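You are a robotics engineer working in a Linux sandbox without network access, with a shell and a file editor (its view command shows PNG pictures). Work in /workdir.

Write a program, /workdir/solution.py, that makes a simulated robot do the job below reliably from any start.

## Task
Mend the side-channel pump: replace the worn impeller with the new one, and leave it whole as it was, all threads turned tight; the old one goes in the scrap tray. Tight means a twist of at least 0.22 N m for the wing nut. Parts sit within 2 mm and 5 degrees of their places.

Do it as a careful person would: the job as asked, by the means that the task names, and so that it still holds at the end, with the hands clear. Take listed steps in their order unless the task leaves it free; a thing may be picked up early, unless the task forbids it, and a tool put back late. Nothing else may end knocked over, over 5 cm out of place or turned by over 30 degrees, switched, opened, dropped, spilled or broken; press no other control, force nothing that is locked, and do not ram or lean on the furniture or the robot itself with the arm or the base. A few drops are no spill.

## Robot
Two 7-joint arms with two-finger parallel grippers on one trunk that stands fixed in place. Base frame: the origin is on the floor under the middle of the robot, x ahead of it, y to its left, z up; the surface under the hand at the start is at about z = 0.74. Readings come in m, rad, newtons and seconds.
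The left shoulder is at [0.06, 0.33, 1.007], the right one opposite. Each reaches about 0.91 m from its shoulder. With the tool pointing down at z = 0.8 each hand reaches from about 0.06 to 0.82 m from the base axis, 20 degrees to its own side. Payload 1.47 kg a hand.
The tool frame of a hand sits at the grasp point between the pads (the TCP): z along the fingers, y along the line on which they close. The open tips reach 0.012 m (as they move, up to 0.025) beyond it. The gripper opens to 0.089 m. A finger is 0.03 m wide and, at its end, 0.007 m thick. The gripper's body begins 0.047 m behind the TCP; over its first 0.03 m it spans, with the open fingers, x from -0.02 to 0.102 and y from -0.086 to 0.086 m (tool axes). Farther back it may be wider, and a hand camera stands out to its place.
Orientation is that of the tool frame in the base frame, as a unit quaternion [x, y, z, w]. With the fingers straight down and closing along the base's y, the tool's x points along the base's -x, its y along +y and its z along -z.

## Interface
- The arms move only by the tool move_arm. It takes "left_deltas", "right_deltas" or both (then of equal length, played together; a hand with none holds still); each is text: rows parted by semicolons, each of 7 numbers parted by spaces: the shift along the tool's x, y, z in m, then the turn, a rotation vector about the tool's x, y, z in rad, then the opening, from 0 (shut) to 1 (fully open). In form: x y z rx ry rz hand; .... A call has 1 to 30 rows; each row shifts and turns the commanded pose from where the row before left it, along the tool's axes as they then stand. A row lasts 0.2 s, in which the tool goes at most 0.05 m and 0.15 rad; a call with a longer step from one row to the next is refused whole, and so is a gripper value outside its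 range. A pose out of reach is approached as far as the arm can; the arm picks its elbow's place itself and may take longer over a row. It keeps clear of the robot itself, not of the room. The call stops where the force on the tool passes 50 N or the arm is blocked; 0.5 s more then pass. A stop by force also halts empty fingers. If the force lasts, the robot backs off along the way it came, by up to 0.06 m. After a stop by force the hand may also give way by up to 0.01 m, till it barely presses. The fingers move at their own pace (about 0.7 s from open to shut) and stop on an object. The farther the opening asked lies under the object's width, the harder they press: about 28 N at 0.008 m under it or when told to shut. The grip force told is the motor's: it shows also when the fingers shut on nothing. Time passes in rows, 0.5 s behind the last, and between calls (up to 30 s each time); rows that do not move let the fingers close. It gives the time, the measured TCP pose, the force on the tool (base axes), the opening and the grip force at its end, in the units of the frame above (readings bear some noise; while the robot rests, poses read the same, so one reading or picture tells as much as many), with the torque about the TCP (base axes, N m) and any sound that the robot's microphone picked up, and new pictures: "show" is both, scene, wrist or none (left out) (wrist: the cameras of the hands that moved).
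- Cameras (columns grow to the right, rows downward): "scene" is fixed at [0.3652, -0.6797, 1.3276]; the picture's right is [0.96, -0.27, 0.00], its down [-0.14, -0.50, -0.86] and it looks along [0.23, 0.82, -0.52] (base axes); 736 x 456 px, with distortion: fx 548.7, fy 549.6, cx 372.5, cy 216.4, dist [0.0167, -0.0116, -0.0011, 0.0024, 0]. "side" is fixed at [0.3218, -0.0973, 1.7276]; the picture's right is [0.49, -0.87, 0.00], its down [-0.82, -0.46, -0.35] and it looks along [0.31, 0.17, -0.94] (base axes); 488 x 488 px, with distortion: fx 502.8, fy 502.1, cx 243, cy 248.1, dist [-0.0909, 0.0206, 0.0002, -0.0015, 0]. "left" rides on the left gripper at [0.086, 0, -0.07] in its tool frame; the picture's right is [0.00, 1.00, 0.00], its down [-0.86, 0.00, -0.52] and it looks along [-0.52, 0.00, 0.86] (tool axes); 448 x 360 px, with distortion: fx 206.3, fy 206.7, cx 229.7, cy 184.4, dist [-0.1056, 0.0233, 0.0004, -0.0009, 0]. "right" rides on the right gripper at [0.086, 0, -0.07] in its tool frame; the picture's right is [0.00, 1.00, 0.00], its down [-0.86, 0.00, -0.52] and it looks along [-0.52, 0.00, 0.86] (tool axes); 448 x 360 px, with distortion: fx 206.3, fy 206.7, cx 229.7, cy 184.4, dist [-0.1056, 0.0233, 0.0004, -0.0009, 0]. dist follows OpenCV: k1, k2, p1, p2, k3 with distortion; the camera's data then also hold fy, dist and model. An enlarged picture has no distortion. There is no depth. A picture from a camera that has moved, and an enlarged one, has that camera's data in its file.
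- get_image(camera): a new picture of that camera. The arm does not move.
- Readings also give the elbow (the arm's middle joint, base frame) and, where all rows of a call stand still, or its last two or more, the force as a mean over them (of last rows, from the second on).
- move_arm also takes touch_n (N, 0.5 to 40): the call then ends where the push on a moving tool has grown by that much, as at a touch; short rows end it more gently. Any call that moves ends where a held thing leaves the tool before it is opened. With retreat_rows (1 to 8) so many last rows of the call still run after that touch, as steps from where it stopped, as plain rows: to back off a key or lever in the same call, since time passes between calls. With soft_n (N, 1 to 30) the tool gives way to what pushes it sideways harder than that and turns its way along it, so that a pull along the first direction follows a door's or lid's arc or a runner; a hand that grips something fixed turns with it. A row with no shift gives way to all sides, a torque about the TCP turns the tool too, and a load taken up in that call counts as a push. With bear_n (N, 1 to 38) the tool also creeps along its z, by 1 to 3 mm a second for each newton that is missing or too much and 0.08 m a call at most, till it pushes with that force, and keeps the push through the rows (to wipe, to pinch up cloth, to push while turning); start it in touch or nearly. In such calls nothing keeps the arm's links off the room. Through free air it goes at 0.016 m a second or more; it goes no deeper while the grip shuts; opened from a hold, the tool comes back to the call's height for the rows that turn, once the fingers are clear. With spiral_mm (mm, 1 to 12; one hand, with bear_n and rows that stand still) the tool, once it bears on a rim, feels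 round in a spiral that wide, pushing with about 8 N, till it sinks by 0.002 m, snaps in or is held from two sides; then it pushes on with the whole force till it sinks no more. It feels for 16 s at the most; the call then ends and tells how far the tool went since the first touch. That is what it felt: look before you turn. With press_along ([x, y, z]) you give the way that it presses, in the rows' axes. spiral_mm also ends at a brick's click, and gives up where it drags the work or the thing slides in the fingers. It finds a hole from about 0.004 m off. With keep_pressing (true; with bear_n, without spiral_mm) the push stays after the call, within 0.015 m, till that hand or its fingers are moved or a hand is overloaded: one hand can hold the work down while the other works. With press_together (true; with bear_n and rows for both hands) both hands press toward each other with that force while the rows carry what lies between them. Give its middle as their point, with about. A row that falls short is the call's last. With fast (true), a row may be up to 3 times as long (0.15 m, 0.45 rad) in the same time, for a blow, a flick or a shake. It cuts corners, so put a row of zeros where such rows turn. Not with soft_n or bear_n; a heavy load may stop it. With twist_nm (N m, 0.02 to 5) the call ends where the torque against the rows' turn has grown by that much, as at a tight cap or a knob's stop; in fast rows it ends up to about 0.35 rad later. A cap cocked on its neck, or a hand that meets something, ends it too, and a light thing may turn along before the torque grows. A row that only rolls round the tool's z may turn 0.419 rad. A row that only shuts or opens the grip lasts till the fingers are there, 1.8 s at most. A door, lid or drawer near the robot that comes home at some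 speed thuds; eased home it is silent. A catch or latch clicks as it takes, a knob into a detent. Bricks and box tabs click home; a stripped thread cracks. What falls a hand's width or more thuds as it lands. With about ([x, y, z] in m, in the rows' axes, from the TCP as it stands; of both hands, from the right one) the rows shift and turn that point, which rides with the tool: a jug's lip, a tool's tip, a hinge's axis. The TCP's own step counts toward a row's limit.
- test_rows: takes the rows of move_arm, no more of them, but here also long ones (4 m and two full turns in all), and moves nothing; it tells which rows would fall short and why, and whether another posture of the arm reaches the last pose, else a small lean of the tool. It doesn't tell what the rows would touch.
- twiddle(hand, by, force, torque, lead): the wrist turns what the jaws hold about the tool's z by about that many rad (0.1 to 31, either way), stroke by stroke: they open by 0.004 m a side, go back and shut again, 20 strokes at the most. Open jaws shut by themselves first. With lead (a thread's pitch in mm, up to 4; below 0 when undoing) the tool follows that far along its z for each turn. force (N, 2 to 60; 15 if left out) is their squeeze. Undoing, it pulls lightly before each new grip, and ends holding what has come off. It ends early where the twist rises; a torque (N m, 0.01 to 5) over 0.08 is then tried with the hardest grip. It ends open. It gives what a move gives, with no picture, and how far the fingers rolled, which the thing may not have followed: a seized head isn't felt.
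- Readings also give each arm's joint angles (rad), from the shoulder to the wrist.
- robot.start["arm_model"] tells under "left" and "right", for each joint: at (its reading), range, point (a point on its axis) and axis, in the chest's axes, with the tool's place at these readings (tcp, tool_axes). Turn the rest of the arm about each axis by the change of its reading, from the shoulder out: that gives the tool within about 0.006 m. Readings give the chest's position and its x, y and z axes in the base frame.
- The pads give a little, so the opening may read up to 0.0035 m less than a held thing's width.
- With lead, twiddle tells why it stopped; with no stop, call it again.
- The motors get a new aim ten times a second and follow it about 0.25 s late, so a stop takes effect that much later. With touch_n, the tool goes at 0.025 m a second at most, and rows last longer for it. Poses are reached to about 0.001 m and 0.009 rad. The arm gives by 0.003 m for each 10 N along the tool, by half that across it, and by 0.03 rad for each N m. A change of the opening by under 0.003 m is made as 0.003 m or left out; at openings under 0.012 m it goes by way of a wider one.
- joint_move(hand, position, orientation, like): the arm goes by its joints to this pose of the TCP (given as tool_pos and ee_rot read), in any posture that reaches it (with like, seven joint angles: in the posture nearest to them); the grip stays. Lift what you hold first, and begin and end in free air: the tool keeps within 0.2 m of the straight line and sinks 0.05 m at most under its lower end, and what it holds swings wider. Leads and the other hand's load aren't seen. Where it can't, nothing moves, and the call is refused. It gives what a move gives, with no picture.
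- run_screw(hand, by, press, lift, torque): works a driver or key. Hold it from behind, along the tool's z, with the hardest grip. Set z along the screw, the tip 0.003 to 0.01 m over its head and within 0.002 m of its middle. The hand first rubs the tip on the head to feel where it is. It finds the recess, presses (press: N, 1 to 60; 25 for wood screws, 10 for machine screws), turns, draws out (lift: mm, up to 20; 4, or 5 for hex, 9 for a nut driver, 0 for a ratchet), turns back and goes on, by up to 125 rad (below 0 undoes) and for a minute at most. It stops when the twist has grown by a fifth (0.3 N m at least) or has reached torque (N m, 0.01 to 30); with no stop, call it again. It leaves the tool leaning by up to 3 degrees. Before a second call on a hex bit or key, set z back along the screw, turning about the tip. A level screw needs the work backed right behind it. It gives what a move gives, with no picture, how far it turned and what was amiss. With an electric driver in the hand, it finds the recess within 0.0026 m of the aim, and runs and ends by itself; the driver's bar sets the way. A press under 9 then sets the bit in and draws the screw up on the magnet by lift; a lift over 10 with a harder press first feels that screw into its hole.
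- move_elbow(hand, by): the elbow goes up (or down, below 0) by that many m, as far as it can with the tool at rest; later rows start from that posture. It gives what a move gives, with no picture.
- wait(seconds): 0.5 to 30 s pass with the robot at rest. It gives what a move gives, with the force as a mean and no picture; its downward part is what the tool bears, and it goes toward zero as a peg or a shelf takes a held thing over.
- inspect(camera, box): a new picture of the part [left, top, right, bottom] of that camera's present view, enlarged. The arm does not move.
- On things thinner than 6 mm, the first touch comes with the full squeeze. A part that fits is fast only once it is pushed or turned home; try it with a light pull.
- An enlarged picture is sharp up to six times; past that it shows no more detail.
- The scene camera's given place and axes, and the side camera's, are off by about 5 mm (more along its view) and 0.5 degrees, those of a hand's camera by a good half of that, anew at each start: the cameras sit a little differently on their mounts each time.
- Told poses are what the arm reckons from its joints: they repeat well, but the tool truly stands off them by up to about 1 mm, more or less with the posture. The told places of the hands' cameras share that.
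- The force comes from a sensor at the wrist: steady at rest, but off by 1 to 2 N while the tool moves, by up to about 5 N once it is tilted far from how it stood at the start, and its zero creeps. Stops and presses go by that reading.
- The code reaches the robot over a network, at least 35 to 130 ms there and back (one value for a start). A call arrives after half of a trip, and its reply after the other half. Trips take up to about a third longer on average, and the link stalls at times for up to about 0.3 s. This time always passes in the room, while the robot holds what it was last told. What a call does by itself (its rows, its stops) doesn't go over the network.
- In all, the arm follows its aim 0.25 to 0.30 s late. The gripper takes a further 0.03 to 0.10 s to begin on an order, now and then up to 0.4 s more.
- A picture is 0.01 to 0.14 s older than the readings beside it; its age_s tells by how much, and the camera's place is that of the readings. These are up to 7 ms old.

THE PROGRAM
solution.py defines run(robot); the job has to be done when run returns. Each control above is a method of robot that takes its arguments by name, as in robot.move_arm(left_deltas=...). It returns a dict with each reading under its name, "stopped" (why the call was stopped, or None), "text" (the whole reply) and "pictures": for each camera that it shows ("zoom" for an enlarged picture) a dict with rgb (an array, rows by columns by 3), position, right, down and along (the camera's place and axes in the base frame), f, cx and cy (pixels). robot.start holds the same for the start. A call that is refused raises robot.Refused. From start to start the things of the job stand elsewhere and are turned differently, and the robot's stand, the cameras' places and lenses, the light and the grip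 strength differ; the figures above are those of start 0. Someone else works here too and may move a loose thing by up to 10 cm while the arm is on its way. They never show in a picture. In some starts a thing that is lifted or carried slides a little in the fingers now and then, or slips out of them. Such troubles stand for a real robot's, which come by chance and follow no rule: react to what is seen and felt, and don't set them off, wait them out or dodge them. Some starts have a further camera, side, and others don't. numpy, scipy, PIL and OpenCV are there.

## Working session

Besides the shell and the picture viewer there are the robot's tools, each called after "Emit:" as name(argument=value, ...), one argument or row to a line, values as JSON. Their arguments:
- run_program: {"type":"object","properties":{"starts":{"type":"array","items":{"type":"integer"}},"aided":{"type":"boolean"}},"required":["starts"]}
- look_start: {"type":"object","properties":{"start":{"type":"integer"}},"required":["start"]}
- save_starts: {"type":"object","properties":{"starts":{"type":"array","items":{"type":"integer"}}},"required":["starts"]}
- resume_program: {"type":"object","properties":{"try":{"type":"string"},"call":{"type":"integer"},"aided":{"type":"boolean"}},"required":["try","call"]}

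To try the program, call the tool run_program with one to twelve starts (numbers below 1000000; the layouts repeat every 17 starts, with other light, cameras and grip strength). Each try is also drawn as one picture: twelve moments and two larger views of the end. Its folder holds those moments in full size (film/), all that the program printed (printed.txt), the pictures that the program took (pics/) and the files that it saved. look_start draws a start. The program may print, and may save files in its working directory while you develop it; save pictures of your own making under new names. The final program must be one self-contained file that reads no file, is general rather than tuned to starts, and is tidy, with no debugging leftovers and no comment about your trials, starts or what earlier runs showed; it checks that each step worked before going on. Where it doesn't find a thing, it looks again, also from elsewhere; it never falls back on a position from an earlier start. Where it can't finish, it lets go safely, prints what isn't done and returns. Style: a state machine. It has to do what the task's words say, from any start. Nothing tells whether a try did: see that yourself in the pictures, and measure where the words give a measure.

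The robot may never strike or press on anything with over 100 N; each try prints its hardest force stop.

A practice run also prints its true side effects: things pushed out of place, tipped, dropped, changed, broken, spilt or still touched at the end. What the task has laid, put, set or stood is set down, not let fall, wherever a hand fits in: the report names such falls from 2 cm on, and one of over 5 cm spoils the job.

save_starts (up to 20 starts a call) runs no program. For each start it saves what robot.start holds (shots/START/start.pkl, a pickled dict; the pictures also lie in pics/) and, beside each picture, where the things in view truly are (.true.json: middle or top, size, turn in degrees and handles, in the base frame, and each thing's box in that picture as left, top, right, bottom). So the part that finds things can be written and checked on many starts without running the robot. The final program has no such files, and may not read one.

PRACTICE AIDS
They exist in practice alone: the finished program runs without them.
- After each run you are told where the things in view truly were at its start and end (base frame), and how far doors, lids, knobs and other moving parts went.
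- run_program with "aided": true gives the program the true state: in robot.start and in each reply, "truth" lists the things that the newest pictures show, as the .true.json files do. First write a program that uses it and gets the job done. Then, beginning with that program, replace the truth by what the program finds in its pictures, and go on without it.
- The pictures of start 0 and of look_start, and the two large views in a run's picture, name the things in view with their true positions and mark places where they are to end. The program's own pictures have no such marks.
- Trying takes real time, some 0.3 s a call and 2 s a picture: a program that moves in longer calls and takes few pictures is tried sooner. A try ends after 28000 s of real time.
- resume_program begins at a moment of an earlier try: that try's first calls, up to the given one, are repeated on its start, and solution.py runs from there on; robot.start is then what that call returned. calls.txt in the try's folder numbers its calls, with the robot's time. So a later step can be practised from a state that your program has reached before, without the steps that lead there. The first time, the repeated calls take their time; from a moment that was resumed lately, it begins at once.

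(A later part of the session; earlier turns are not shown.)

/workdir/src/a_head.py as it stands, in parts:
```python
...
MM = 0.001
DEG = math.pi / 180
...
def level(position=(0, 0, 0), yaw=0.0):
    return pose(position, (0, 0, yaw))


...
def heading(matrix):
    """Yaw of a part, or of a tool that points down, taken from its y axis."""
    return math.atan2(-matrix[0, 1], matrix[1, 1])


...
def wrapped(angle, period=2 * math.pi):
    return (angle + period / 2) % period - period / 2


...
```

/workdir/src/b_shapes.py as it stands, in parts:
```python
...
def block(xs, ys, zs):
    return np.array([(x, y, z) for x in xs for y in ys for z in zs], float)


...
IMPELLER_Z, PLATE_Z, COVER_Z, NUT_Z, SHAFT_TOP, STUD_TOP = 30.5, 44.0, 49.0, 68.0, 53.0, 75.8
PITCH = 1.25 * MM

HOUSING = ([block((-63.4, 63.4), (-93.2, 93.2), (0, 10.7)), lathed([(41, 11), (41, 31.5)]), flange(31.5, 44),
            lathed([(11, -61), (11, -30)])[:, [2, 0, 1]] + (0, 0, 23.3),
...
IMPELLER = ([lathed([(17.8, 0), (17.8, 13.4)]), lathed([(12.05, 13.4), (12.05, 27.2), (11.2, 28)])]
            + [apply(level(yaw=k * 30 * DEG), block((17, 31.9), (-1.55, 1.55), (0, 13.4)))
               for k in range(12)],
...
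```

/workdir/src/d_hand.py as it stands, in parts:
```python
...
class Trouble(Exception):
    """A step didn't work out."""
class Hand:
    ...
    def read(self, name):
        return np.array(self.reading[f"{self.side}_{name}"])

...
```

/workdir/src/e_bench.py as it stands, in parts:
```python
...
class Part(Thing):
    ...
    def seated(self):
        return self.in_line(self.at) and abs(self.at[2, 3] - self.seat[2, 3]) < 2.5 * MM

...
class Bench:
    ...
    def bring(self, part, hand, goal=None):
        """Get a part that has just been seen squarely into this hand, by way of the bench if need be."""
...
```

```bash
cd /workdir && cat src/e_bench.py
```

```text
# ---------------------------------------------------------------- the things on the bench

# A way to hold a part: the width in the jaws and how far it may differ, the tool's pose in the part's
# frame, and the cost of having to put the part down and take it anew before it can be fitted.
Grip = collections.namedtuple("Grip", "width slack tool detour")


def righting_cost(tool):
    """How little a grip helps to set a part upright."""
    return min(6.5, 6 * tipping(inverse(tool))[1])


def axis_grip(width, z, yaw, pitch=0, slide=0, past=0):
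    """A grip given in mm and degrees. The jaws close to `width` on the part's axis at the height z,
    turned by `yaw` about that axis and by `pitch` about their own line, which brings the camera up.
    The fingers stand `slide` to the camera's side of that point and reach `past` it.
    """
    tool = (pointing((0, 0, z * MM), yaw * DEG) @ pose(turn=(0, pitch * DEG, 0))
            @ pose((slide * MM, 0, past * MM - fingertip(width * MM))))
    return Grip(width * MM, 4 * MM, tool, 4 + righting_cost(tool) if pitch else 0)


def boss_grips(width, z, yaws=range(0, 360, 10)):
    """Grips of a round boss from above, with the fingertips at the height z; the straight ones first."""
    return [axis_grip(width, z + 9 * abs(math.sin(pitch * DEG)), yaw, pitch, 6 * np.sign(pitch))
            for pitch in (0, 12, -12, 24, -24) for yaw in yaws]


def pinches(shape, at):
    """Grips of any two facing spots of a shape as it lies. They get a hemmed-in part into the open."""
    for yaw, pitch in itertools.product(range(0, 360, 15), (0, 30, -30)):
        frame = inverse(at) @ pointing(apply(at, shape.middle), yaw * DEG) @ pose(turn=(0, pitch * DEG, 0))
        points = apply(inverse(frame), shape.points)
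        for slide, depth in itertools.product((-11, 0, 11), (6, 10, 14, 18)):
            tips = np.array([slide * MM, 0, points[:, 2].min() + depth * MM])
            between = points[(abs(points[:, 0] - tips[0]) < 0.016) & (points[:, 2] < tips[2])] - tips
            if not len(between):
                continue
            low, high = between[:, 1].min(), between[:, 1].max()
            spots = np.array([between[abs(between[:, 1] - side) < MM].mean(0) for side in (low, high)])
            skew = math.atan2(np.linalg.norm((spots[1] - spots[0])[::2]), high - low)
            inset = min(0.015 - abs(spots[:, 0]).max(), -spots[:, 2].max(), 5 * MM)
            if skew < 30 * DEG and inset > 2 * MM and 3 * MM < high - low < 0.066:
                tool = frame @ pose(tips + (0, (low + high) / 2, -fingertip(high - low)))
                yield Grip(high - low, 0.4 * (high - low), tool, 11 + 5 * skew - 700 * inset + righting_cost(tool))


IMPELLER_GRIPS = (boss_grips(24, 16)
                  + [axis_grip(24, 29.5, yaw, pitch, 0, 6) for yaw in range(0, 360, 15) for pitch in (90, -90)]
                  + [axis_grip(62.5, 6.7, yaw, pitch, 0, 6) for yaw in range(15, 360, 30)
                     for pitch in (45, 70, 125, 145, 160, -45, -160)])
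NUT_GRIPS = (boss_grips(17, 2.5, (0, 180))
             + [axis_grip(17, 5, yaw, pitch, 8 * np.sign(pitch), 3)
                for yaw in (0, 180) for pitch in (60, 90, -60, -90)]
             + [axis_grip(38.8, 16, yaw, *way) for yaw in (90, 270)
                for way in ((107, -4, 3.3), (119, 0, 4.5), (135, 7, 2.5), (-119, 0, 4.5),
                            *((pitch, 0, 5) for pitch in (-80, -45, -12, 12, 35, 60, 80, 160)))])


class Thing:
    """Something on the bench, with the pose in which it was last seen or left."""

    def __init__(self, name, shape, period, tint, tint_spread):
        self.name, self.shape, self.period = name, shape, period * DEG
        self.tint, self.tint_spread = np.array(tint), np.array(tint_spread)
        self.at = self.seat = self.twin = None
        self.tilts = ()

    def has_tint(self, tints):
        return np.linalg.norm((tints - self.tint) / self.tint_spread, axis=-1) < 1

    def is_twin(self, at):
        return self.twin is not None and np.linalg.norm(at[:3, 3] - self.twin.at[:3, 3]) < 0.012

    def turns(self, at):
        """The pose at all the turns about the vertical that look different."""
        middle = pose(apply(at, self.shape.middle) if tilt(at) > 4 * DEG else at[:3, 3])
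        return [middle @ level(yaw=yaw) @ inverse(middle) @ at
                for yaw in np.arange(0, (2 * math.pi if tilt(at) > 4 * DEG else self.period) - 1e-6, 6 * DEG)]

    def tumbles(self, place, floor):
        """Poses over a place, all round, in which the thing may have come to lie on a floor."""
        poses = []
        for angle, roll in itertools.product(self.tilts, np.arange(6) * self.period / 6):
            lying = pose(turn=(angle * DEG, 0, 0)) @ level(yaw=roll) @ pose(-self.shape.middle)
            middle = (*place[:2], floor - self.shape.lowest(lying))
            poses += [level(middle, yaw * DEG) @ lying for yaw in range(0, 360, 12)]
        return poses

    def seen_at(self, at):
        """Note a pose, as the one of its look-alikes that is turned least from the last."""
        if self.at is not None:
            alikes = [at @ level(yaw=yaw) for yaw in np.arange(0, 2 * math.pi - 1e-6, self.period)]
            at = min(alikes, key=lambda alike: np.linalg.norm(turn_between(self.at, alike)))
        self.at = at

    def in_line(self, at):
        """Whether a pose is on the axis of the thing's seat in the pump."""
        return self.seat is not None and apart(at, self.seat) < 3 * MM and tilt(at) < 4 * DEG


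class Part(Thing):
    """A part of the pump. Its foot meets a stud or the shaft at the height `entry`; `tilts` are
    the angles by which it may lie tipped after a fall.
    """

    def __init__(self, *thing, grips, entry, tilts):
        super().__init__(*thing)
        self.grips, self.entry, self.tilts = grips, BENCH + entry * MM, tilts

    def seated(self):
        return self.in_line(self.at) and abs(self.at[2, 3] - self.seat[2, 3]) < 2.5 * MM

    def below(self, at):
        """Where to look first for the part, once it has left the fingers at this pose."""
        return level((*at[:2, 3], self.seat[2, 3] if self.in_line(at) else BENCH), heading(at))


# ---------------------------------------------------------------- finding, taking and putting down

REST = np.array((0.58, 0.48))
LOOKOUT_Z = BENCH + 0.23
LOOKOUTS = np.array([(0.56, 0.10), (0.46, -0.05), (0.46, 0.32), (0.62, 0.32), (0.46, -0.25), (0.62, -0.22)])
PUMP_TILES = [(x, y, 0.04) for x in (-0.04, 0.04) for y in (-0.07, 0, 0.07)]
PUMP_FLOORS = BENCH + np.array([7, 33, 59]) * MM


class Bench:
    """The two hands and the things they work on."""

    def __init__(self, robot):
        self.hands = [Hand(robot, "left"), Hand(robot, "right")]
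        self.worker = self.chosen = self.hands[0]
        orange, grey = ((0.80, -0.92), (0.25, 0.40)), ((0.25, 0.03), (0.15, 0.18))
        self.pump = Thing("pump", CLOSED_PUMP, 360, *orange)
        self.tray = Thing("scrap tray", TRAY_SHAPE, 180, (1.30, -0.07), (0.50, 0.25))
        lid = dict(entry=STUD_TOP, tilts=(6, 18, 32, 48))
        self.cover = Part("cover", COVER_SHAPE, 180, *orange, grips=boss_grips(36, 21.5), **lid)
        self.plate = Part("port plate", PLATE_SHAPE, 180, *grey, grips=boss_grips(42, 8), **lid)
        wheel = dict(grips=IMPELLER_GRIPS, entry=SHAFT_TOP, tilts=(10, 35, 60, 90, 143, 175))
        self.worn = Part("worn impeller", IMPELLER_SHAPE, 60, (0.46, -0.18), (0.20, 0.22), **wheel)
        self.new = Part("new impeller", IMPELLER_SHAPE, 60, (0.46, -0.83), (0.20, 0.38), **wheel)
        self.nuts = [Part("wing nut", NUT_SHAPE, 180, *grey, grips=NUT_GRIPS, entry=STUD_TOP,
                          tilts=(10, 35, 62, 90, 119, 150)) for _ in STUDS]
        self.nuts[0].twin, self.nuts[1].twin = self.nuts[::-1]
        self.things = [self.pump, self.tray, self.cover, self.plate, self.worn, self.new, *self.nuts]
        self.overviews = []
        self.misses = []

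    # ---- sharing the work

    @staticmethod
    def rest(hand):
        """Move a hand out of the way, to its own side."""
        place = REST * (1, hand.sign)
        if np.linalg.norm(hand.tool[:2, 3] - place) > 0.02:
            hand.travel(hand.over(place, LOOKOUT_Z, hand.easy_wind()))
        if hand.contorted():
            hand.take_posture(hand.tool)

    def hand_for(self, place, z=TRAVEL_Z):
        """The hand for a place: the worker at the pump, else the chosen one if it reaches, else the nearer."""
        if self.pump.at is not None and np.linalg.norm(self.pump.at[:2, 3] - place[:2]) < 0.1:
            return self.worker
        if self.chosen.reaches(self.chosen.over(place, z)):
            return self.chosen
        return min(self.hands, key=lambda hand: np.linalg.norm(hand.shoulder[:2] - place[:2]))

    def use(self, hand):
        for other in self.hands:
            if other is not hand or (hand.contorted() and not hand.part):
                self.rest(other)
        return hand

    # ---- what lies where

    def others(self, thing):
        return [other for other in self.things if other is not thing and other.at is not None]

    def scenery(self, thing):
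        return [(other.shape, other.at) for other in self.others(thing)]

    def in_tray(self, at):
        return self.tray.at is not None and (abs((inverse(self.tray.at) @ at)[:2, 3]) < (0.056, 0.066)).all()

    def at_pump(self, part, at):
        """Whether a pose puts a part on the pump or close by it."""
        return part.shape.gap(at, self.pump.shape, self.pump.at) < 0.01

    # ---- finding

    def hover(self, place, z=TRAVEL_Z, wind=None):
        """Bring an empty, open hand over a place, rolled as little as it takes to see well."""
        hand = self.use(self.hand_for(place, z))
        if wind is None:
            wind = EASY_WIND if hand.wound() < math.pi else 2 * math.pi - EASY_WIND
        hand.travel(hand.over(place, z, wind), FULL_OPENING)
        return hand

    def close_views(self, thing, near):
        """Close pictures of a pose, one at a time, first from the side on which the least is in the way."""
        middle = apply(near, thing.shape.middle)
        z = max(TRAVEL_Z, middle[2] + 1.3 * thing.shape.radius)
        hand = self.hand_for(middle, z)

        def bother(wind):
            tool = hand.over(middle, z, wind)
            seen = in_sight(apply(near, thing.shape.core), (tool @ hand.camera)[:3, 3], self.scenery(thing))
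            return abs(wind - hand.wound()) + 2 * self.strain(hand, tool) - 20 * seen.mean()

        for wind in sorted(np.array([35, 125, 235, 325]) * DEG, key=bother):
            yield self.hover(middle, z, wind).look(middle, thing.shape.radius + 0.015)

    def grounded(self, thing, at, eye):
        """The pose, slid along the line of sight onto the bench or the tray's floor; None if the
        thing has to be resting on something else.
        """
        floor = BENCH + (4 * MM if thing is not self.tray and self.in_tray(at) else 0)
        if tilt(at) < 4 * DEG:
            at = level(at[:3, 3], heading(at))
        sight, drop = at[:3, 3] - eye, floor - thing.shape.lowest(at)
        at = pose(sight * drop / sight[2]) @ at
        sunk = any(thing.shape.gap(at, *other) < -3 * MM for other in self.scenery(thing))
        return at if abs(drop) < (3 * MM if sunk else 0.012) else None

    def sight(self, thing, near):
        """Look closely for a thing near a pose. Note its pose and tell True if it is there."""
        shape, views = thing.shape, self.close_views(thing, near)
        view = next(views)
        at = view.recognise(thing, near, 0.02, LOOSE, [max(BENCH, shape.lowest(near))])
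        if view.likeness(thing, at) < GOOD_MATCH:
            return False
        standing = self.grounded(thing, at, view.eye) if tilt(at) < 4 * DEG else None
        if standing is not None:
            at = fit([view], shape, standing, STANDING)
        elif not thing.in_line(at):
            second = next(views)
            poses = at, second.best_fit(shape, [at], 0.012, LOOSE)
            likeness = view.likeness(thing, poses[0]), second.likeness(thing, poses[1])
            if sum(likeness) < GOOD_MATCH + SURE_MATCH:
                return False
            at = poses[np.argmax(likeness)]
            middle = crossing((view, second), [apply(each, shape.middle) for each in poses])
            at = pose(middle - apply(at, shape.middle)) @ at
            lying = self.grounded(thing, at, (view.eye + second.eye) / 2)
            at = at if lying is None else lying
        thing.seen_at(at)
        return True

    def overlook(self, place):
        """Take a wide picture from high over a place; returns the hand that took it."""
        hand = self.hover(place, LOOKOUT_Z)
        self.overviews.append(hand.look())
        return hand

    def may_lie(self, thing, view, place):
        """Whether a place is within reach, and is not one of the drawings on the leaflet behind the pump."""
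        if place[0] < 0.2 or all(hand.lean_needed(hand.over(place, LOOKOUT_Z)) > 35 * DEG for hand in self.hands):
            return False
        if self.pump.at is None or place[0] < self.pump.at[0, 3] + 0.07:
            return True
        around = ring(thing.shape.radius + 0.008, 0, sides=32) + (*place[:2], BENCH)
        return view.bare_share(around[in_sight(around, view.eye, view.screens + self.scenery(thing))]) > 0.5

    def patches(self, thing):
        """Places in the last wide picture that have the thing's colour and aren't on other, larger things."""
        view = self.overviews[-1]
        screens = view.screens + [(shape, at) for shape, at in self.scenery(thing) if shape is not NUT_SHAPE]
        places = (view.on_plane(pixel, BENCH + thing.shape.middle[2]) for pixel in view.patches(thing))
        return itertools.islice((place for place in places if self.may_lie(thing, view, place)
                                 and in_sight(place[None], view.eye, screens)[0]), 5)

    def spots(self, thing, hand, places, floors=(BENCH,)):
        """The poses at which the thing seems to lie round these places, the likeliest first."""
        found = []
        for place in places:
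            view = hand.look(place, thing.shape.radius + 0.03)
            foot = view.on_plane(view.project(place)[0], floors[0] + thing.shape.middle[2])
            at = view.recognise(thing, level((*foot[:2], floors[0])), 0.04, STANDING, floors)
            if self.may_lie(thing, view, at[:3, 3]):
                found.append((view.likeness(thing, at), at))
                if found[-1][0] > SURE_MATCH:
                    break
        return [at for likeness, at in sorted(found, key=lambda pair: -pair[0]) if likeness > POOR_MATCH]

    def search(self, thing, start):
        """Poses at which the thing may lie: round a start, on the pump, and from one lookout after the other."""
        hand = self.overlook(np.array([min(start[0], 0.62), start[1]]))
        yield from self.spots(thing, hand, self.patches(thing))
        if thing.tilts and thing.at is not None:
            tiles = sorted(apply(self.pump.at, PUMP_TILES), key=lambda tile: np.linalg.norm(tile - start))
            for wind in (35 * DEG, 215 * DEG):
                yield from self.spots(thing, self.hover(self.pump.at[:3, 3], BENCH + 0.18, wind), tiles, PUMP_FLOORS)
        for place in sorted(LOOKOUTS, key=lambda place: np.linalg.norm(place - start[:2])):
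            hand = self.overlook(place)
            yield from self.spots(thing, hand, self.patches(thing))

    def locate(self, thing):
        """Find a thing: where it was last, or else round about."""
        if thing.at is not None and self.sight(thing, thing.at):
            return
        start = self.worker.tool if thing.at is None else thing.at
        if not any(self.sight(thing, at) for at in self.search(thing, start[:3, 3])):
            raise Trouble(f"the {thing.name} wasn't found")

    @staticmethod
    def measure_in_hand(hand):
        """See how the held part lies in the fingers."""
        part, tool = hand.part, hand.tool
        guess = tool @ hand.held
        view = hand.look(apply(guess, part.shape.middle), part.shape.radius + 0.004)
        at = fit([view], part.shape, guess, IN_JAWS, tool)
        if view.match(part.shape, at) < SURE_MATCH:
            swings = [tool @ nudged(hand.held, np.array([0, 0, slide * MM, 0, swing * DEG, spin * DEG]))
                      for slide in (0, 5) for swing in range(-24, 25, 8) for spin in (-10, 0, 10)]
            fits = [fit([view], part.shape, swing, IN_JAWS, tool) for swing in view.sweep(part.shape, swings, 0.01)]
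            at = max([at, *fits], key=lambda at: view.match(part.shape, at))
        if part.shape is IMPELLER_SHAPE:
            at = max((at, at @ level(yaw=30 * DEG)), key=lambda at: view.match(BORE_SHAPE, at))
        if view.match(part.shape, at) < POOR_MATCH:
            return False
        hand.held = inverse(tool) @ at
        return True

    # ---- taking

    def gaps(self, tool, opening, part):
        """How near the gripper comes to the things other than the part."""
        gripper = gripper_shape(round(opening, 3))
        return np.array([gripper.gap(tool, *other) for other in self.scenery(part)])

    @staticmethod
    def strain(hand, tool):
        """How far a pose is from the easy ones, which keep the camera on the robot's side."""
        wind = hand.wind(tool)
        if not LEAST_WIND < wind < MOST_WIND:
            return 1000.0
        return abs(min(wind, 2 * math.pi - wind) - EASY_WIND)

    def best_grip(self, hand, part, goal):
        """The grip, and the play of the open jaws, that suit how the part lies and where it is to go."""

        def effort(grip, play):
            tool = part.at @ grip.tool
            if slant(tool) > MOST_SLANT:
                return math.inf
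            misses = sum(apart(tool, miss) < 0.015 and np.linalg.norm(turn_between(tool, miss)) < 0.4
                         for miss in self.misses)
            return (grip.detour + 1.5 * slant(tool) + 8 * hand.lean_needed(tool) + 5 * misses - 80 * play
                    + self.strain(hand, tool) + 0.15 * abs(hand.wind(tool) - hand.wound())
                    + (0 if goal is None else min(self.strain(hand, goal @ grip.tool), 4)))

        def risk(grip, play):
            tool = part.at @ grip.tool
            sunk = min(0, gripper_shape(round(grip.width, 3)).lowest(tool) - BENCH + 1.5 * MM,
                       *self.gaps(tool, grip.width, part))
            near = np.maximum(0, 7 * MM - self.gaps(tool, grip.width + play, part))
            return (0.2 * near @ near + 2 * sunk ** 2) / MM ** 2

        options = itertools.product([*part.grips, *pinches(part.shape, part.at)], (0.020, 0.010))
        best, least = None, 500
        for cost, option in sorted(((effort(*option), option) for option in options), key=lambda pair: pair[0]):
            if cost < least and cost + risk(*option) < least:
                best, least = option, cost + risk(*option)
        if best is None:
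            raise Trouble(f"the {part.name} can't be gripped as it lies")
        return best

    def take(self, hand, part, goal=None):
        """Grip a part that has just been seen, and lift it. Tell whether it is held squarely."""
        grip, play = self.best_grip(self.use(hand), part, goal)
        tool = part.at @ grip.tool
        self.misses.append(tool)
        tool = lifted(hand.leant_out(tool), 0.015 * hand.lean_needed(tool))
        before = hand.aloft(tool @ pose((0, 0, min(-0.02, (TRAVEL_Z - tool[2, 3]) / tool[2, 2]))))
        hand.travel(before, grip.width + play)
        if hand.move(tool, 0.005, touch_n=6) and hand.tool[2, 3] > tool[2, 3] + 3 * MM:
            hand.move(before)
            raise Trouble(f"the fingers met something on their way to the {part.name}")
        hand.set_jaws(0.0)
        if abs(hand.opening - grip.width) > grip.slack:
            hand.set_jaws(grip.width + play)
            hand.move(before)
            raise Trouble(f"the fingers didn't close on the {part.name}")
        hand.part, hand.held = part, inverse(hand.tool) @ part.at
        hand.held[1, 3] = inverse(grip.tool)[1, 3]
        self.lift_off(hand)
        self.misses.clear()
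        return not grip.detour and hand.askew() < 5 * DEG

    def lift_off(self, hand):
        """If the held part is at the pump, draw it up, clear of the studs or the shaft."""
        part = hand.part
        if not self.at_pump(part, hand.tool @ hand.held):
            return
        way = hand.tool[:3, 2] / hand.tool[2, 2] if slant(hand.tool) > 20 * DEG else UP
        for _ in range(4):
            rise = max(0.0, part.entry + 4 * MM - hand.lowest(hand.tool))
            if not hand.move(hand.leant_out(pose(rise * way) @ hand.tool), 0.005, touch_n=15):
                return
            hand.shift(np.array([*np.clip(0.2 * MM * hand.force[:2], -MM, MM), -MM]))
        hand.release()
        raise Trouble(f"the {part.name} sticks")

    # ---- putting down

    def free_spots(self, hand, hands):
        """Bare pieces of bench that suit the held part and that these hands reach, from the pump outward."""
        part = hand.part
        room = max(0.03, float(np.linalg.norm(part.shape.corners[:, :2], axis=1).max())) + 0.028
        spots = np.array([(x, y, BENCH) for x in np.arange(0.33, self.pump.at[0, 3], 0.015)
                          for y in np.arange(-0.3, 0.5, 0.015)])
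        for shape, at in self.scenery(part):
            spots = spots[shape.clearance(apply(inverse(at), spots + 0.005 * UP)) > room]
        disc = np.vstack([ring(share * (room - 0.005), 0, sides=16) for share in (0.2, 0.5, 0.75, 1)])
        tried = []
        for spot in sorted(spots, key=lambda spot: np.linalg.norm(spot - self.pump.at[:3, 3] + (0.05, 0, 0))):
            tool = hand.standing(spot)
            if (all(other.reaches(other.over(spot, TRAVEL_Z + 0.08)) for other in hands) and hand.reaches(tool)
                    and all(np.linalg.norm(spot - other) > room for other in tried)
                    and self.gaps(tool, hand.opening + 0.02, part).min() > 0.012
                    and any(view.bare_share(spot + disc) == 1 for view in self.overviews)):
                tried.append(spot)
                yield spot

    @staticmethod
    def set_down(hand, place):
        """Lower the held part onto a place and let it go; tell False if something is in the way."""
        tool = hand.leant_out(hand.standing(place))
        tool = lifted(tool, place[2] - hand.lowest(tool))
        hand.travel(tool)
        hand.move(hand.leant_out(lifted(tool, 0.042)), 0.02)
        hand.move(lifted(tool, -0.008), 0.005, touch_n=3)
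        if hand.tool[2, 3] > tool[2, 3] + 0.010:
            return False
        hand.release()
        return True

    def park(self, hand, taker=None):
        """Put the held part down on a free piece of the bench, where another hand may take it over."""
        spots = self.free_spots(hand, [hand, taker or hand])
        if not any(self.set_down(hand, spot) for spot in itertools.islice(spots, 4)):
            raise Trouble(f"the {hand.part.name} couldn't be put down")

    def bring(self, part, hand, goal=None):
        """Get a part that has just been seen squarely into this hand, by way of the bench if need be."""
        self.chosen = hand
        for _ in range(5):
            holder = self.hand_for(part.at[:3, 3])
            if self.take(holder, part, goal if holder is hand else None) and holder is hand:
                return
            self.park(holder, hand)
            self.locate(part)
        raise Trouble(f"the {part.name} can't be got squarely into the {hand.side} hand")
```

```bash
cd /workdir && cat src/f_job.py; cat dev/tail.py; cat tmp/cfg.py; cat dev/dig.sh
```

```text
# ---------------------------------------------------------------- the job

TIGHT = 0.42          # N m, well over the 0.22 N m that is asked
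RAMP = 0.7            # N m for each rad that a nut is turned on once it bears on the cover
FREE_RUN = 5.7 * MM   # how far a nut that has just taken can be run down without meeting the cover
NUT_OPENING = 0.047   # lets the wings pass between the pads
HUB_GRIP, WING_GRIP = (2.5 * MM, 17 * MM), (13 * MM, 4 * MM)   # height of the tips, width in the jaws
UNDO, SCREW_ON = -1, 1
TRIES = 8


class State(enum.Enum):
    """The steps of the job, in their order."""
    SURVEY = "find the pump, the tray and the new impeller"
    CALIBRATE = "measure the pump and the hand's camera"
    UNDO_NUTS = "take the wing nuts off"
    LIFT_COVER = "take the cover off"
    LIFT_PLATE = "take the port plate off"
    SCRAP_WORN = "put the worn impeller in the scrap tray"
    FIT_NEW = "put the new impeller on the shaft"
    FIT_PLATE = "put the port plate back"
    FIT_COVER = "put the cover back"
    RUN_NUTS_ON = "screw the wing nuts on"
    TIGHTEN = "tighten the wing nuts"
    DONE = "done"


class Repair:
    """The state machine. A state ends in the next one, or raises Trouble and is entered again;
    each one starts from what it sees, so that it picks up after a slip or a moved thing.
    """

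    def __init__(self, robot):
        self.robot = robot
        self.bench = Bench(robot)
        self.state = State.SURVEY
        self.nuts_left = []

    @property
    def hand(self):
        return self.bench.worker

    def run(self):
        troubles = 0
        while self.state is not State.DONE and troubles < TRIES:
            self.bench.chosen = self.hand
            try:
                following = getattr(self, self.state.name.lower())()
                if following is not self.state:
                    print(f"done: {self.state.value}")
                self.state, troubles = following, 0
            except (Trouble, self.robot.Refused) as trouble:
                print(f"trouble: {trouble}")
                troubles += 1
                self.empty_hands()
        for hand in self.bench.hands:
            self.attempt(self.bench.rest, hand)
        if self.state is not State.DONE:
            steps = list(State)
            print("not done:", "; ".join(step.value for step in steps[steps.index(self.state):-1]))

    def attempt(self, action, *arguments, **options):
        try:
            action(*arguments, **options)
        except (Trouble, self.robot.Refused) as trouble:
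            print(f"trouble: {trouble}")

    def empty_hands(self):
        """Put down what is held, and loosen the fingers."""
        for hand in self.bench.hands:
            if hand.part:
                self.attempt(self.bench.lift_off, hand)
            if hand.part:
                self.attempt(self.bench.park, hand)
            if hand.part:
                self.attempt(hand.move, lifted(hand.tool, BENCH - hand.tool[2, 3]), 0.01, touch_n=4)
            if hand.part:
                hand.let_go()
            if hand.jaws == 0:
                self.attempt(hand.set_jaws, max(NUT_OPENING, hand.opening + 0.015))

    def with_each_nut(self, action, state, following):
        """Deal with one more nut; go on to the following state after the last."""
        self.nuts_left = self.nuts_left or list(self.bench.nuts)
        action(self.nuts_left[0])
        self.nuts_left.pop(0)
        return state if self.nuts_left else following

    # ---- the states

    def survey(self):
        bench = self.bench
        left, right = bench.hands
        self.attempt(right.take_posture, right.over(REST * (1, -1), LOOKOUT_Z))
        left.take_posture(left.over(LOOKOUTS[0], LOOKOUT_Z))
        for place in LOOKOUTS[:3]:
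            hand = bench.overlook(place)
            for thing in (bench.pump, bench.new, bench.tray):
                if thing.at is None:
                    thing.at = next(iter(bench.spots(thing, hand, bench.patches(thing))), None)
        bench.locate(bench.pump)
        bench.worker = min(bench.hands, key=lambda hand: np.linalg.norm(hand.shoulder - bench.pump.at[:3, 3]))
        return State.CALIBRATE

    def calibrate(self):
        """Fit the camera's mount to pictures of the pump from all round, then place the seats."""
        bench, pump = self.bench, self.bench.pump
        middle = apply(pump.at, CLOSED_PUMP.middle)
        self.hand.mount, views, poses = np.zeros(6), [], []
        for rise, wind in ((0.07, 35), (0, 35), (0, 125), (0, 215), (0.07, 215), (0, 305)):
            view = bench.hover(middle, TRAVEL_Z + rise, wind * DEG).look(middle, 0.075)
            at = view.best_fit(CLOSED_PUMP, [pump.at], 0.015, STANDING)
            views.append(view)
            poses.append(at)
        mount, at = fit_mount(views, CLOSED_PUMP, poses)
        if min(view.match(CLOSED_PUMP, at) for view in views) < GOOD_MATCH:
            bench.locate(pump)
            raise Trouble("the pictures of the pump don't agree")
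        self.hand.mount = mount
        pump.at, pump.shape = level((*at[:2, 3], BENCH), heading(at)), OPEN_PUMP
        for part, z in ((bench.cover, COVER_Z), (bench.plate, PLATE_Z), (bench.worn, IMPELLER_Z)):
            part.at = part.seat = lifted(pump.at, z * MM)
        for nut, y in zip(bench.nuts, STUDS):
            nut.at = pump.at @ level((0, y * MM, NUT_Z * MM))
        return State.UNDO_NUTS

    def undo_nuts(self):
        return self.with_each_nut(self.take_nut_off, State.UNDO_NUTS, State.LIFT_COVER)

    def lift_cover(self):
        self.bench.locate(self.bench.cover)
        self.put_aside(self.bench.cover)
        return State.LIFT_PLATE

    def lift_plate(self):
        self.bench.locate(self.bench.plate)
        self.put_aside(self.bench.plate)
        return State.SCRAP_WORN

    def scrap_worn(self):
        bench, worn, tray = self.bench, self.bench.worn, self.bench.tray
        if tray.at is None:
            bench.locate(tray)
        hand = bench.chosen = bench.hand_for(tray.at[:3, 3])
        bench.locate(worn)
        if not bench.in_tray(worn.at):
            bench.bring(worn, hand)
            self.lay_in_tray(hand)
            bench.locate(worn)
        if not bench.in_tray(worn.at):
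            raise Trouble("the worn impeller isn't in the tray")
        return State.FIT_NEW

    def fit_new(self):
        if self.bench.new.seat is None:
            self.measure_shaft()
        self.put_in(self.bench.new)
        return State.FIT_PLATE

    def fit_plate(self):
        self.put_in(self.bench.plate)
        return State.FIT_COVER

    def fit_cover(self):
        self.put_in(self.bench.cover)
        return State.RUN_NUTS_ON

    def run_nuts_on(self):
        return self.with_each_nut(self.run_nut_on, State.RUN_NUTS_ON, State.TIGHTEN)

    def tighten(self):
        return self.with_each_nut(self.tighten_nut, State.TIGHTEN, State.DONE)

    # ---- cover, plate and impellers

    def put_aside(self, part):
        """Put a part that has just been seen on the bench, unless it stands there already."""
        bench = self.bench
        if part.at[2, 3] > BENCH + MM or tilt(part.at) > 4 * DEG or bench.at_pump(part, part.at):
            hand = bench.hand_for(part.at[:3, 3])
            bench.take(hand, part)
            bench.park(hand, self.hand)

    def lay_in_tray(self, hand):
        """Look at the tray past the held part, and set that down in its middle."""
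        bench, tray = self.bench, self.bench.tray
        middle = apply(tray.at, TRAY_SHAPE.middle)
        hand.travel(hand.over(middle, BENCH + 0.17, hand.easy_wind()))
        view = hand.look(middle, 0.19, past_part=True)
        guesses = [pose((x, y, 0)) @ at for at in tray.turns(tray.at) for x in (-0.06, 0, 0.06) for y in (-0.06, 0, 0.06)]
        at = view.best_fit(TRAY_SHAPE, guesses, 0.04, STANDING)
        tray.at = at if view.likeness(tray, at) > POOR_MATCH else None
        if tray.at is None or not bench.set_down(hand, tray.at[:3, 3] + 4 * MM * UP):
            tray.at = None
            raise Trouble("the tray isn't where it was")

    def measure_shaft(self):
        """See that the housing is empty, and which way the shaft's flats stand."""
        bench, pump = self.bench, self.bench.pump
        top = apply(pump.at, SHAFT_SHAPE.middle)
        view = bench.hover(top).look(top, 0.02)
        at = view.best_fit(SHAFT_SHAPE, bench.new.turns(pump.at), 0.003, STANDING)
        if view.match(SHAFT_SHAPE, at) < GOOD_MATCH:
            raise Trouble("the bare shaft isn't seen")
        bench.new.seat = level(pump.at[:3, 3] + IMPELLER_Z * MM * UP, heading(at))

    def put_in(self, part):
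        bench = self.bench
        bench.locate(part)
        if not part.seated():
            bench.bring(part, self.hand, None if part is bench.new else part.seat)
            self.insert(part)
            bench.locate(part)
        if not part.seated():
            raise Trouble(f"the {part.name} doesn't sit in its place")

    def line_up(self, seat, height):
        """Hold the part on a seat's axis, its foot at this height."""
        hand = self.hand
        hand.settle(lifted(seat, height - seat[2, 3]) @ inverse(hand.held))

    def check_hold(self):
        if not self.bench.measure_in_hand(self.hand) or self.hand.askew() > 7 * DEG:
            raise Trouble(f"the {self.hand.part.name} lies badly in the fingers")

    def insert(self, part):
        """Lower the held part over the studs or the shaft onto its seat, and let it go."""
        hand = self.hand

        def nearest_seat():
            if part is not self.bench.new:
                return part.seat
            return min((part.seat @ level(yaw=k * part.period) for k in range(6)),
                       key=lambda seat: self.bench.strain(hand, seat @ inverse(hand.held))
                       + 0.3 * abs(hand.wind(seat @ inverse(hand.held)) - hand.wound()))

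        hand.travel(nearest_seat() @ inverse(hand.held))
        for feel_round in (False, False, True):
            self.check_hold()
            self.line_up(nearest_seat(), part.entry + 3 * MM)
            if self.lower(part, feel_round):
                return hand.release()
            self.bench.lift_off(hand)
        raise Trouble(f"the {part.name} doesn't go in")

    def lower(self, part, feel_round):
        """Go down, giving way to sideways pushes; tell whether the part came to its seat."""
        hand = self.hand

        def gap():
            return (hand.tool @ hand.held)[2, 3] - part.seat[2, 3]

        unloaded = hand.force
        for push in (6, 9, 12):
            hand.move(lifted(hand.tool, -gap() - 5 * MM), 0.003, touch_n=push)
            if gap() < 2.5 * MM:
                return True
            hand.shift(np.zeros(3))
            hand.shift(np.array([*np.clip(0.25 * MM * (hand.force - unloaded)[:2], -MM, MM), 0]))
        if feel_round:
            hand.play([hand.row()] * 3, bear_n=10, spiral_mm=3)
        return gap() < 2.5 * MM

    # ---- the wing nuts

    def see_on_stud(self, nut):
        """Look for a nut on its stud, and tell whether it is there. The first look places the stud."""
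        if nut.seat is not None and not nut.in_line(nut.at):
            return False
        middle = apply(nut.at, NUT_SHAPE.middle)
        view = self.bench.hover(middle).look(middle, 0.028)
        at = view.best_fit(NUT_SHAPE, nut.turns(nut.at), 0.008, STANDING if nut.seat is None else LOOSE)
        if view.match(NUT_SHAPE, at) < GOOD_MATCH:
            return False
        if nut.seat is None:
            nut.seat = at
        if nut.in_line(at):
            nut.at = level((*nut.seat[:2, 3], at[2, 3]), heading(at))
        return nut.in_line(at)

    def wind_left(self, wind, way):
        """How far the wrist can still roll from this wind, the given way."""
        return wind - LEAST_WIND if way * self.hand.sign > 0 else MOST_WIND - wind

    def reach_for(self, nut, grip, way):
        """Bring the open fingers round a nut on its stud, rolled back for a long stroke.
        Returns the rows that take out the last error and shut them.
        """
        hand = self.hand
        tools = [nut.at @ pointing((0, 0, grip[0] + fingertip(grip[1])), yaw) for yaw in (0, math.pi)]
        tool = max(tools, key=lambda tool: self.wind_left(hand.wind(tool), way)
                   if LEAST_WIND - 2 * DEG < hand.wind(tool) < MOST_WIND + 2 * DEG else 0)
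        hand.jaws = NUT_OPENING
        hand.play([hand.row()] + hand.rows_to_roll(hand.sign * (hand.wound() - hand.wind(tool))))
        if np.linalg.norm(hand.tool[:3, 3] - tool[:3, 3]) > 0.015:
            hand.move(tool, 0.015)
        rows = hand.rows_to(tool, 0.015)
        hand.jaws = 0.0
        return rows + [hand.row()], hand.wind(tool)

    def note_turn(self, nut, angle):
        """Follow a turn of the nut in the fingers, which is positive when it is screwed on."""
        z = max(nut.seat[2, 3], nut.at[2, 3] - PITCH * angle / (2 * math.pi))
        nut.at = level((*nut.seat[:2, 3], z), heading(self.hand.tool))

    def check_grip(self, grip):
        if abs(self.hand.opening - grip[1]) > 4 * MM:
            raise Trouble("the fingers didn't close on the wing nut")

    def stroke(self, nut, grip, way):
        """Give a nut half a turn, or as much of it as the wrist can, and keep hold."""
        hand = self.hand
        rows, wind = self.reach_for(nut, grip, way)
        angle = way * min(math.pi, self.wind_left(wind, way))
        jammed = hand.play(rows + hand.rows_to_roll(angle, PITCH * angle / (2 * math.pi)), touch_n=20)
        self.check_grip(grip)
        self.note_turn(nut, hand.sign * (wind - hand.wound()))
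        if jammed:
            raise Trouble("a wing nut doesn't turn freely")

    def comes_off(self, nut):
        """Pull lightly at the nut in the fingers. If the thread holds it, ease off again."""
        hand = self.hand
        height, force = hand.tool[2, 3], min(0.5, hand.force[2])
        hand.shift(4 * MM * UP)
        if hand.tool[2, 3] > height + 1.5 * MM and hand.force[2] > force - 2.5:
            if not hand.part:
                hand.part, hand.held = nut, inverse(nut.grips[0].tool)
            return True
        hand.play([hand.row((0, 0, 4 * MM))])
        return False

    def take_if_loose(self, nut):
        """Grip a nut that sits high on its stud, and lift it unless the thread holds it."""
        self.hand.play(self.reach_for(nut, HUB_GRIP, SCREW_ON)[0])
        self.check_grip(HUB_GRIP)
        self.comes_off(nut)

    def take_nut_off(self, nut):
        if not self.see_on_stud(nut):
            if nut.seat is None:
                raise Trouble("a wing nut isn't seen on its stud")
            self.bench.locate(nut)
        if not nut.in_line(nut.at):
            return self.put_aside(nut)
        if nut.seated():
            self.stroke(nut, WING_GRIP, UNDO)
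        else:
            self.take_if_loose(nut)
        for _ in range(20):
            if self.hand.part:
                return self.bench.park(self.hand)
            self.stroke(nut, HUB_GRIP, UNDO)
            if nut.at[2, 3] > nut.entry - 2 * MM:
                self.comes_off(nut)
        raise Trouble("a wing nut doesn't come off")

    def start_thread(self, nut):
        """Set the held nut on its stud and turn it until a light pull shows that the thread took."""
        hand = self.hand
        wind = LEAST_WIND + 200 * DEG if hand.sign > 0 else MOST_WIND - 200 * DEG
        hand.travel(hand.over(nut.seat[:3, 3], wind=wind))
        for dx, dy in ((0, 0), (0, 0), (1, 0), (-1, 0), (0, 1), (0, -1)):
            self.check_hold()
            place = nut.seat[:3, 3] + (dx * MM, dy * MM, 0)
            self.line_up(hand.upright(place, wind), nut.entry + 3 * MM)
            hand.move(lifted(hand.tool, -8 * MM), 0.0015, touch_n=3)
            foot = hand.tool @ hand.held
            turning = [foot @ level((0, 0, -PITCH * angle / (2 * math.pi)), -angle) @ inverse(hand.held)
                       for angle in np.linspace(0, 200 * DEG, 26)]
            hand.play([hand.row((0, 0, 1.2 * MM))] + hand.rows_along(turning), twist_nm=0.25)
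            if not self.comes_off(nut):
                hand.let_go()
                nut.at = level(nut.seat[:3, 3] + (FREE_RUN + 0.6 * MM) * UP, heading(nut.at))
                return
        raise Trouble("a wing nut's thread doesn't take")

    def run_nut_on(self, nut):
        """Screw a nut down until it is just short of the cover."""
        hand = self.hand
        if not self.see_on_stud(nut):
            self.bench.locate(nut)
        if nut.in_line(nut.at):
            self.take_if_loose(nut)
        else:
            self.bench.bring(nut, hand)
        free_run = nut.at[2, 3] - nut.seat[2, 3] - 1.5 * MM
        if hand.part:
            self.start_thread(nut)
            free_run = FREE_RUN
        for _ in range(int(free_run / (PITCH / 2))):
            self.stroke(nut, WING_GRIP, SCREW_ON)
        hand.set_jaws(NUT_OPENING)

    def turn_tight(self, nut):
        """Turn a nut by its wings, in ever smaller steps, until it is tight or the wrist goes no further.
        Returns the twist that the wrist feels.
        """
        hand = self.hand
        rows, wind = self.reach_for(nut, WING_GRIP, SCREW_ON)
        unloaded = hand.read("wrist_torque")[2]
        hand.play(rows)
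        self.check_grip(WING_GRIP)
        twist, step = 0.0, 3 * DEG
        while twist < TIGHT and step < self.wind_left(hand.wound(), SCREW_ON) and hand.opening < 0.008:
            hand.play(hand.rows_to_roll(step, PITCH * step / (2 * math.pi), 0.15))
            twist = hand.read("wrist_torque")[2] - unloaded
            if twist > TIGHT - 0.1:
                twist = hand.twist(4) - unloaded
            step = max(4 * DEG, (TIGHT - max(0.0, twist)) / RAMP)
        self.note_turn(nut, hand.sign * (wind - hand.wound()))
        hand.set_jaws(NUT_OPENING)
        return twist

    def tighten_nut(self, nut):
        if not self.see_on_stud(nut):
            self.run_nut_on(nut)
        for _ in range(8):
            twist = self.turn_tight(nut)
            if twist >= TIGHT:
                break
        if twist < 0.75 * TIGHT:
            raise Trouble("a wing nut doesn't get tight")
        if not (self.see_on_stud(nut) and nut.seated()):
            raise Trouble("a wing nut isn't down on the cover")
        print(f"a wing nut is tight at {twist:.2f} N m")


def run(robot):
    Repair(robot).run()


# ================= dev logging
import pickle, os, time as _time, inspect as _insp
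np.set_printoptions(precision=2, suppress=True, linewidth=200)
DEV = dict(n=0, views=0, t0=_time.time(), truth={})
def _fmt(at): return 'None' if at is None else f'{(at[:3,3]*1e3).round(1)} y{heading(at)/DEG:.1f} t{tilt(at)/DEG:.1f}'
import sys as _sys
def _who():
    f = _sys._getframe(2); out = []
    while f and len(out) < 3:
        if f.f_code.co_name not in ('new', 'move', '<lambda>', 'attempt', '<genexpr>', '_inject'): out.append(f.f_code.co_name)
        f = f.f_back
    return '<'.join(out[:2])
class _Robot:
    def __init__(s, r): s.r = r; s.Refused = r.Refused; s.start = r.start
    def __getattr__(s, name):
        f = getattr(s.r, name)
        def call(**kw):
            DEV['n'] += 1; out = f(**kw); DEV['last'] = out; DEV['time'] = out.get('time', DEV.get('time'))
            if 'truth' in out and name == 'inspect': DEV['truth'] = out['truth']
            if name == 'inspect': DEV['pic'] = out['pictures']['zoom']
            extra = [l for l in out['text'].split('\n') if not l.startswith(('stops so far','time','left_','right_','chest','left joints','right joints','zoom'))]
            extra = [e for e in extra if 'as was asked' not in e]
            if name in ('joint_move', 'move_elbow'): print('      *', DEV['n'], name, kw['hand'], np.array(out[kw['hand']+'_joint angles']))
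            if extra and name != 'inspect': print('      !', DEV['n'], name, [e.split('; the commanded')[0][:150] for e in extra])
            return out
        return call
def _wrap(cls, name, after):
    old = getattr(cls, name)
    def new(self, *a, **k):
        r = old(self, *a, **k); after(self, r, *a, **k); return r
    setattr(cls, name, new)
def _play(h, r, rows, **k):
    t = h.tool; y, lean = yaw_and_lean(t)
    print(f"    #{DEV['n']} {DEV['time']} {h.side[0]} {_who()} n{len(rows)} p{(t[:3,3]*1e3).round(1)} u{h.wound()/DEG:.1f} l{np.linalg.norm(lean)/DEG:.1f} F{h.force} Tz{h.read('wrist_torque')[2]} w{h.opening*1e3:.1f} e{h.elbow_swing()*1e3:.0f} j{h.read('joint angles')[:3].round(1)}", 'STOP' if r else '')
_wrap(Hand, 'play', _play)
def _look(h, v, *a, **k):
    DEV['views'] += 1; v.id = DEV['views']; p = dict(DEV['pic']); t = h.tool
    p.update(tcp=t[:3,3], R=t[:3,:3], w=h.opening, mount=h.mount, bench=h.bench_tint, truth=DEV['truth'] or None)
    pickle.dump(p, open(f'v{v.id:03d}.pkl', 'wb')); print(f"   view {v.id} #{DEV['n']} {h.side} {_who()} j{h.read('joint angles')}")
_wrap(Hand, 'look', _look)
_names = {id(v): k for k, v in list(globals().items()) if isinstance(v, Shape)}
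def _match(v, r, shape, at):
    if _sys._getframe(2).f_code.co_name not in ('<lambda>', 'likeness') and not DEV.get('quiet'): print(f"     match v{getattr(v,'id',0)} {_names.get(id(shape))} {_fmt(at)} = {r:.2f}")
_wrap(View, 'match', _match)
def _like(v, r, thing, at):
    t = v.tints_at(apply(at, thing.shape.core))
    tr = [(x['centre'], x['yaw'], x['tilt']) for x in (DEV['truth'] or []) if 'centre' in x and thing.name in x['name']]
    print(f"     like v{v.id} {thing.name} {_fmt(at)} = {r:.2f} (m {v.match(thing.shape, at):.2f} share {thing.has_tint(t).mean() if len(t) else 0:.2f} tint {np.median(t,0) if len(t) else 0})", tr or '')
_mih = Bench.measure_in_hand
def _inhand(hand):
    r = _mih(hand); print('     IN HAND', r, hand.part.name, (hand.held[:3,3]*1e3).round(2), 'askew %.1f' % (hand.askew()/DEG)); return r
Bench.measure_in_hand = staticmethod(_inhand)
def _tr(thing): return [(x['centre'], x['yaw'], x['tilt']) for x in (DEV['truth'] or []) if 'centre' in x and thing.name in x['name']]
def _sight(b, r, thing, near): print('   SIGHT', thing.name, r, *((_fmt(thing.at), 'mid', (apply(thing.at, thing.shape.middle)*1e3).round(1), 'low %.1f' % (thing.shape.lowest(thing.at)*1e3)) if r else ()), _tr(thing))
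_wrap(Bench, 'sight', _sight)
def _grip(b, r, hand, part, goal):
    g, play = r; t = part.at @ g.tool; h = inverse(g.tool)
    print(f'   GRIP {part.name} {hand.side} w{g.width*1e3:.0f} pitch {math.atan2(h[0,2], -h[2,2])/DEG:.0f} det {g.detour:.1f} play {play*1e3:.0f} slant {slant(t)/DEG:.0f} wind {hand.wind(t)/DEG:.0f} lean {hand.lean_needed(t)/DEG:.0f} gap {b.gaps(t, g.width+play, part).min()*1e3:.1f}')
_wrap(Bench, 'best_grip', _grip)
def _rec(v, r, thing, near, *a, **k):
    DEV['quiet'] = True; l = v.likeness(thing, r); print(f"     recog v{v.id} {thing.name} {_fmt(r)} = {l:.2f} (m {v.match(thing.shape, r):.2f})"); DEV['quiet'] = False
_wrap(View, 'recognise', _rec)
# injected drops
import random, zlib
_play0 = Hand.play
def _inject(h, rows, **k):
    p = globals().get('DROP_P', {}).get(h.part.name if h.part else None, 0)
    if p and 'rng' not in DEV: DEV['rng'] = random.Random(zlib.crc32(h.lens['rgb'].tobytes()) + globals().get('DROP_SEED', 0)); DEV['dropped'] = []
    key = (id(h.part), DEV.get('state'))
    if p and 'twist_nm' not in k and 'bear_n' not in k and DEV['dropped'].count(key) < globals().get('DROP_MOST', 1) and h.askew() < 0.3:
        for i, r in enumerate(rows):
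            length = np.linalg.norm(r[:3])
            if length > 0.0045 and DEV['rng'].random() < p * min(1, length / 0.015):
                DEV['dropped'].append(key); w = (h.opening + 0.012) / FULL_OPENING
                rows = rows[:i] + [(*r[:6], w) for r in rows[i:i + 2]]; print(f'   INJECT {h.part.name} row {i} {_who()}')
                part = h.part; h.part = None; _play0(h, rows, **k); h.part = part
                raise Trouble(f'the {h.let_go().name} slipped out of the fingers (injected)')
    return _play0(h, rows, **k)
Hand.play = _inject
def _cal(s, r): print('   MOUNT', s.hand.mount*1e3, _fmt(s.bench.pump.at))
_wrap(Repair, 'calibrate', _cal)
def _tw(h, r, n): print(f'     twist {n} {r:.3f}')
_wrap(Hand, 'twist', _tw)
def _snap(rep, tag):
    b = rep.bench
    st = dict(things=[(t.at, getattr(t, 'seat', None)) for t in b.things], hands=[(h.mount, h.bench_tint) for h in b.hands], worker=b.hands.index(b.worker), nuts=[b.nuts.index(n) for n in rep.nuts_left], overviews=[v.id for v in b.overviews], pump_open=b.pump.shape is OPEN_PUMP, state=tag, n=DEV['n'], views=DEV['views'])
    pickle.dump(st, open(f"state_{DEV['n']:04d}_{tag}.pkl", 'wb'))
for _s in list(State)[:-1]:
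    def _mk(name):
        old = getattr(Repair, name)
        def new(self):
            if name == globals().get('STOP_AT'): return State.DONE
            print(f"== {name} call {DEV['n']} t={DEV.get('time')} real {_time.time()-DEV['t0']:.0f}"); _snap(self, name); DEV['state'] = name; return old(self)
        setattr(Repair, name, new)
    _mk(_s.name.lower())
RESUME = globals().get('RESUME')
def _resume(r):
    st, views = pickle.loads(RESUME)
    start = r.r.wait(seconds=0.5); start['pictures'] = {s: r.r.get_image(camera=s)['pictures'][s] for s in ('left', 'right')}
    r.start = start; rep = Repair(r); b = rep.bench; DEV['n'] = st['n'] + 3; DEV['views'] = st['views']
    for t, (at, seat) in zip(b.things, st['things']):
        t.at = at
        if isinstance(t, Part): t.seat = seat
    for h, (m, bt) in zip(b.hands, st['hands']): h.mount, h.bench_tint, h.jaws = m, bt, h.opening
    b.worker = b.hands[st['worker']]; rep.nuts_left = [b.nuts[i] for i in st['nuts']]
    if st.get('pump_open', True): b.pump.shape = OPEN_PUMP
    for i, p in views.items():
        T = np.eye(4); T[:3,:3] = p['R']; T[:3,3] = p['tcp']
        v = View(p, p['mount'], [(gripper_shape(round(p['w'], 3)), T)], p['bench']); v.id = i; b.overviews.append(v); pickle.dump(p, open(f'v{i:03d}.pkl', 'wb'))
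    rep.state = State[st['state'].upper()]
    return rep
def run(robot):
    r = _Robot(robot); rep = _resume(r) if RESUME else Repair(r)
    rep.run(); print('END', DEV['n'], DEV['time'], 'real', round(_time.time()-DEV['t0']))

DROP_P = {'wing nut': 0.09, 'cover': 0.05, 'port plate': 0.05, 'worn impeller': 0.04, 'new impeller': 0.06}
DROP_MOST = 1
#!/bin/bash
# digest of a run: events only
grep -E "^==|trouble|INJECT|GRIP|SIGHT|thud|IN HAND|tight at|END|not done|Error|stopped" runs/$1/printed.txt | grep -v "out of reach, appr" | sed -E 's/ +/ /g; s/ real [0-9]+//; s/ mid \[[^]]*\]//; s/the fingers //' | cut -c1-${2:-150}
```

```bash
cd /workdir && python - <<'EOF'
import re
p='src/e_bench.py'; s=open(p).read()
s=s.replace('''    def below(self, at):''','''    def in_place(self):
        """Whether the part is seated and turned as its seat is, give or take some vanes."""
        return self.seated() and abs(wrapped(heading(self.at) - heading(self.seat), VANE_STEP)) < 4 * DEG

    def below(self, at):''')
open(p,'w').write(s)
p='src/b_shapes.py'; s=open(p).read()
s=s.replace("PITCH = 1.25 * MM\n","PITCH = 1.25 * MM\nVANE_STEP = 30 * DEG\n")
s=s.replace("level(yaw=k * 30 * DEG), block((17","level(yaw=k * VANE_STEP), block((17")
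open(p,'w').write(s)
p='src/e_bench.py'; s=open(p).read()
s=s.replace("at @ level(yaw=30 * DEG))","at @ level(yaw=VANE_STEP))")
open(p,'w').write(s)
p='src/f_job.py'; s=open(p).read()
s=s.replace('''        if not part.seated():
            bench.bring(part, self.hand''','''        if not part.in_place():
            bench.bring(part, self.hand''')
s=s.replace('''        if not part.seated():
            raise Trouble(f"the {part.name} doesn't sit''','''        if not part.in_place():
            raise Trouble(f"the {part.name} doesn't sit''')
open(p,'w').write(s)
EOF
grep -n "in_place\|VANE_STEP" src/*.py; ./build.sh dev/tail.py; nproc; free -g; df -h /workdir | tail -1
```

```text
src/b_shapes.py:116:VANE_STEP = 30 * DEG
src/b_shapes.py:135:            + [apply(level(yaw=k * VANE_STEP), block((17, 31.9), (-1.55, 1.55), (0, 13.4)))
src/e_bench.py:114:    def in_place(self):
src/e_bench.py:116:        return self.seated() and abs(wrapped(heading(self.at) - heading(self.seat), VANE_STEP)) < 4 * DEG
src/e_bench.py:323:            at = max((at, at @ level(yaw=VANE_STEP)), key=lambda at: view.match(BORE_SHAPE, at))
src/f_job.py:210:        if not part.in_place():
src/f_job.py:214:        if not part.in_place():
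1761 solution.py
2
               total        used        free      shared  buff/cache   available
Mem:               3           0           3           0           0           3
Swap:              0           0           0
/dev/vda        252G  2.7G   79G   4% /
```

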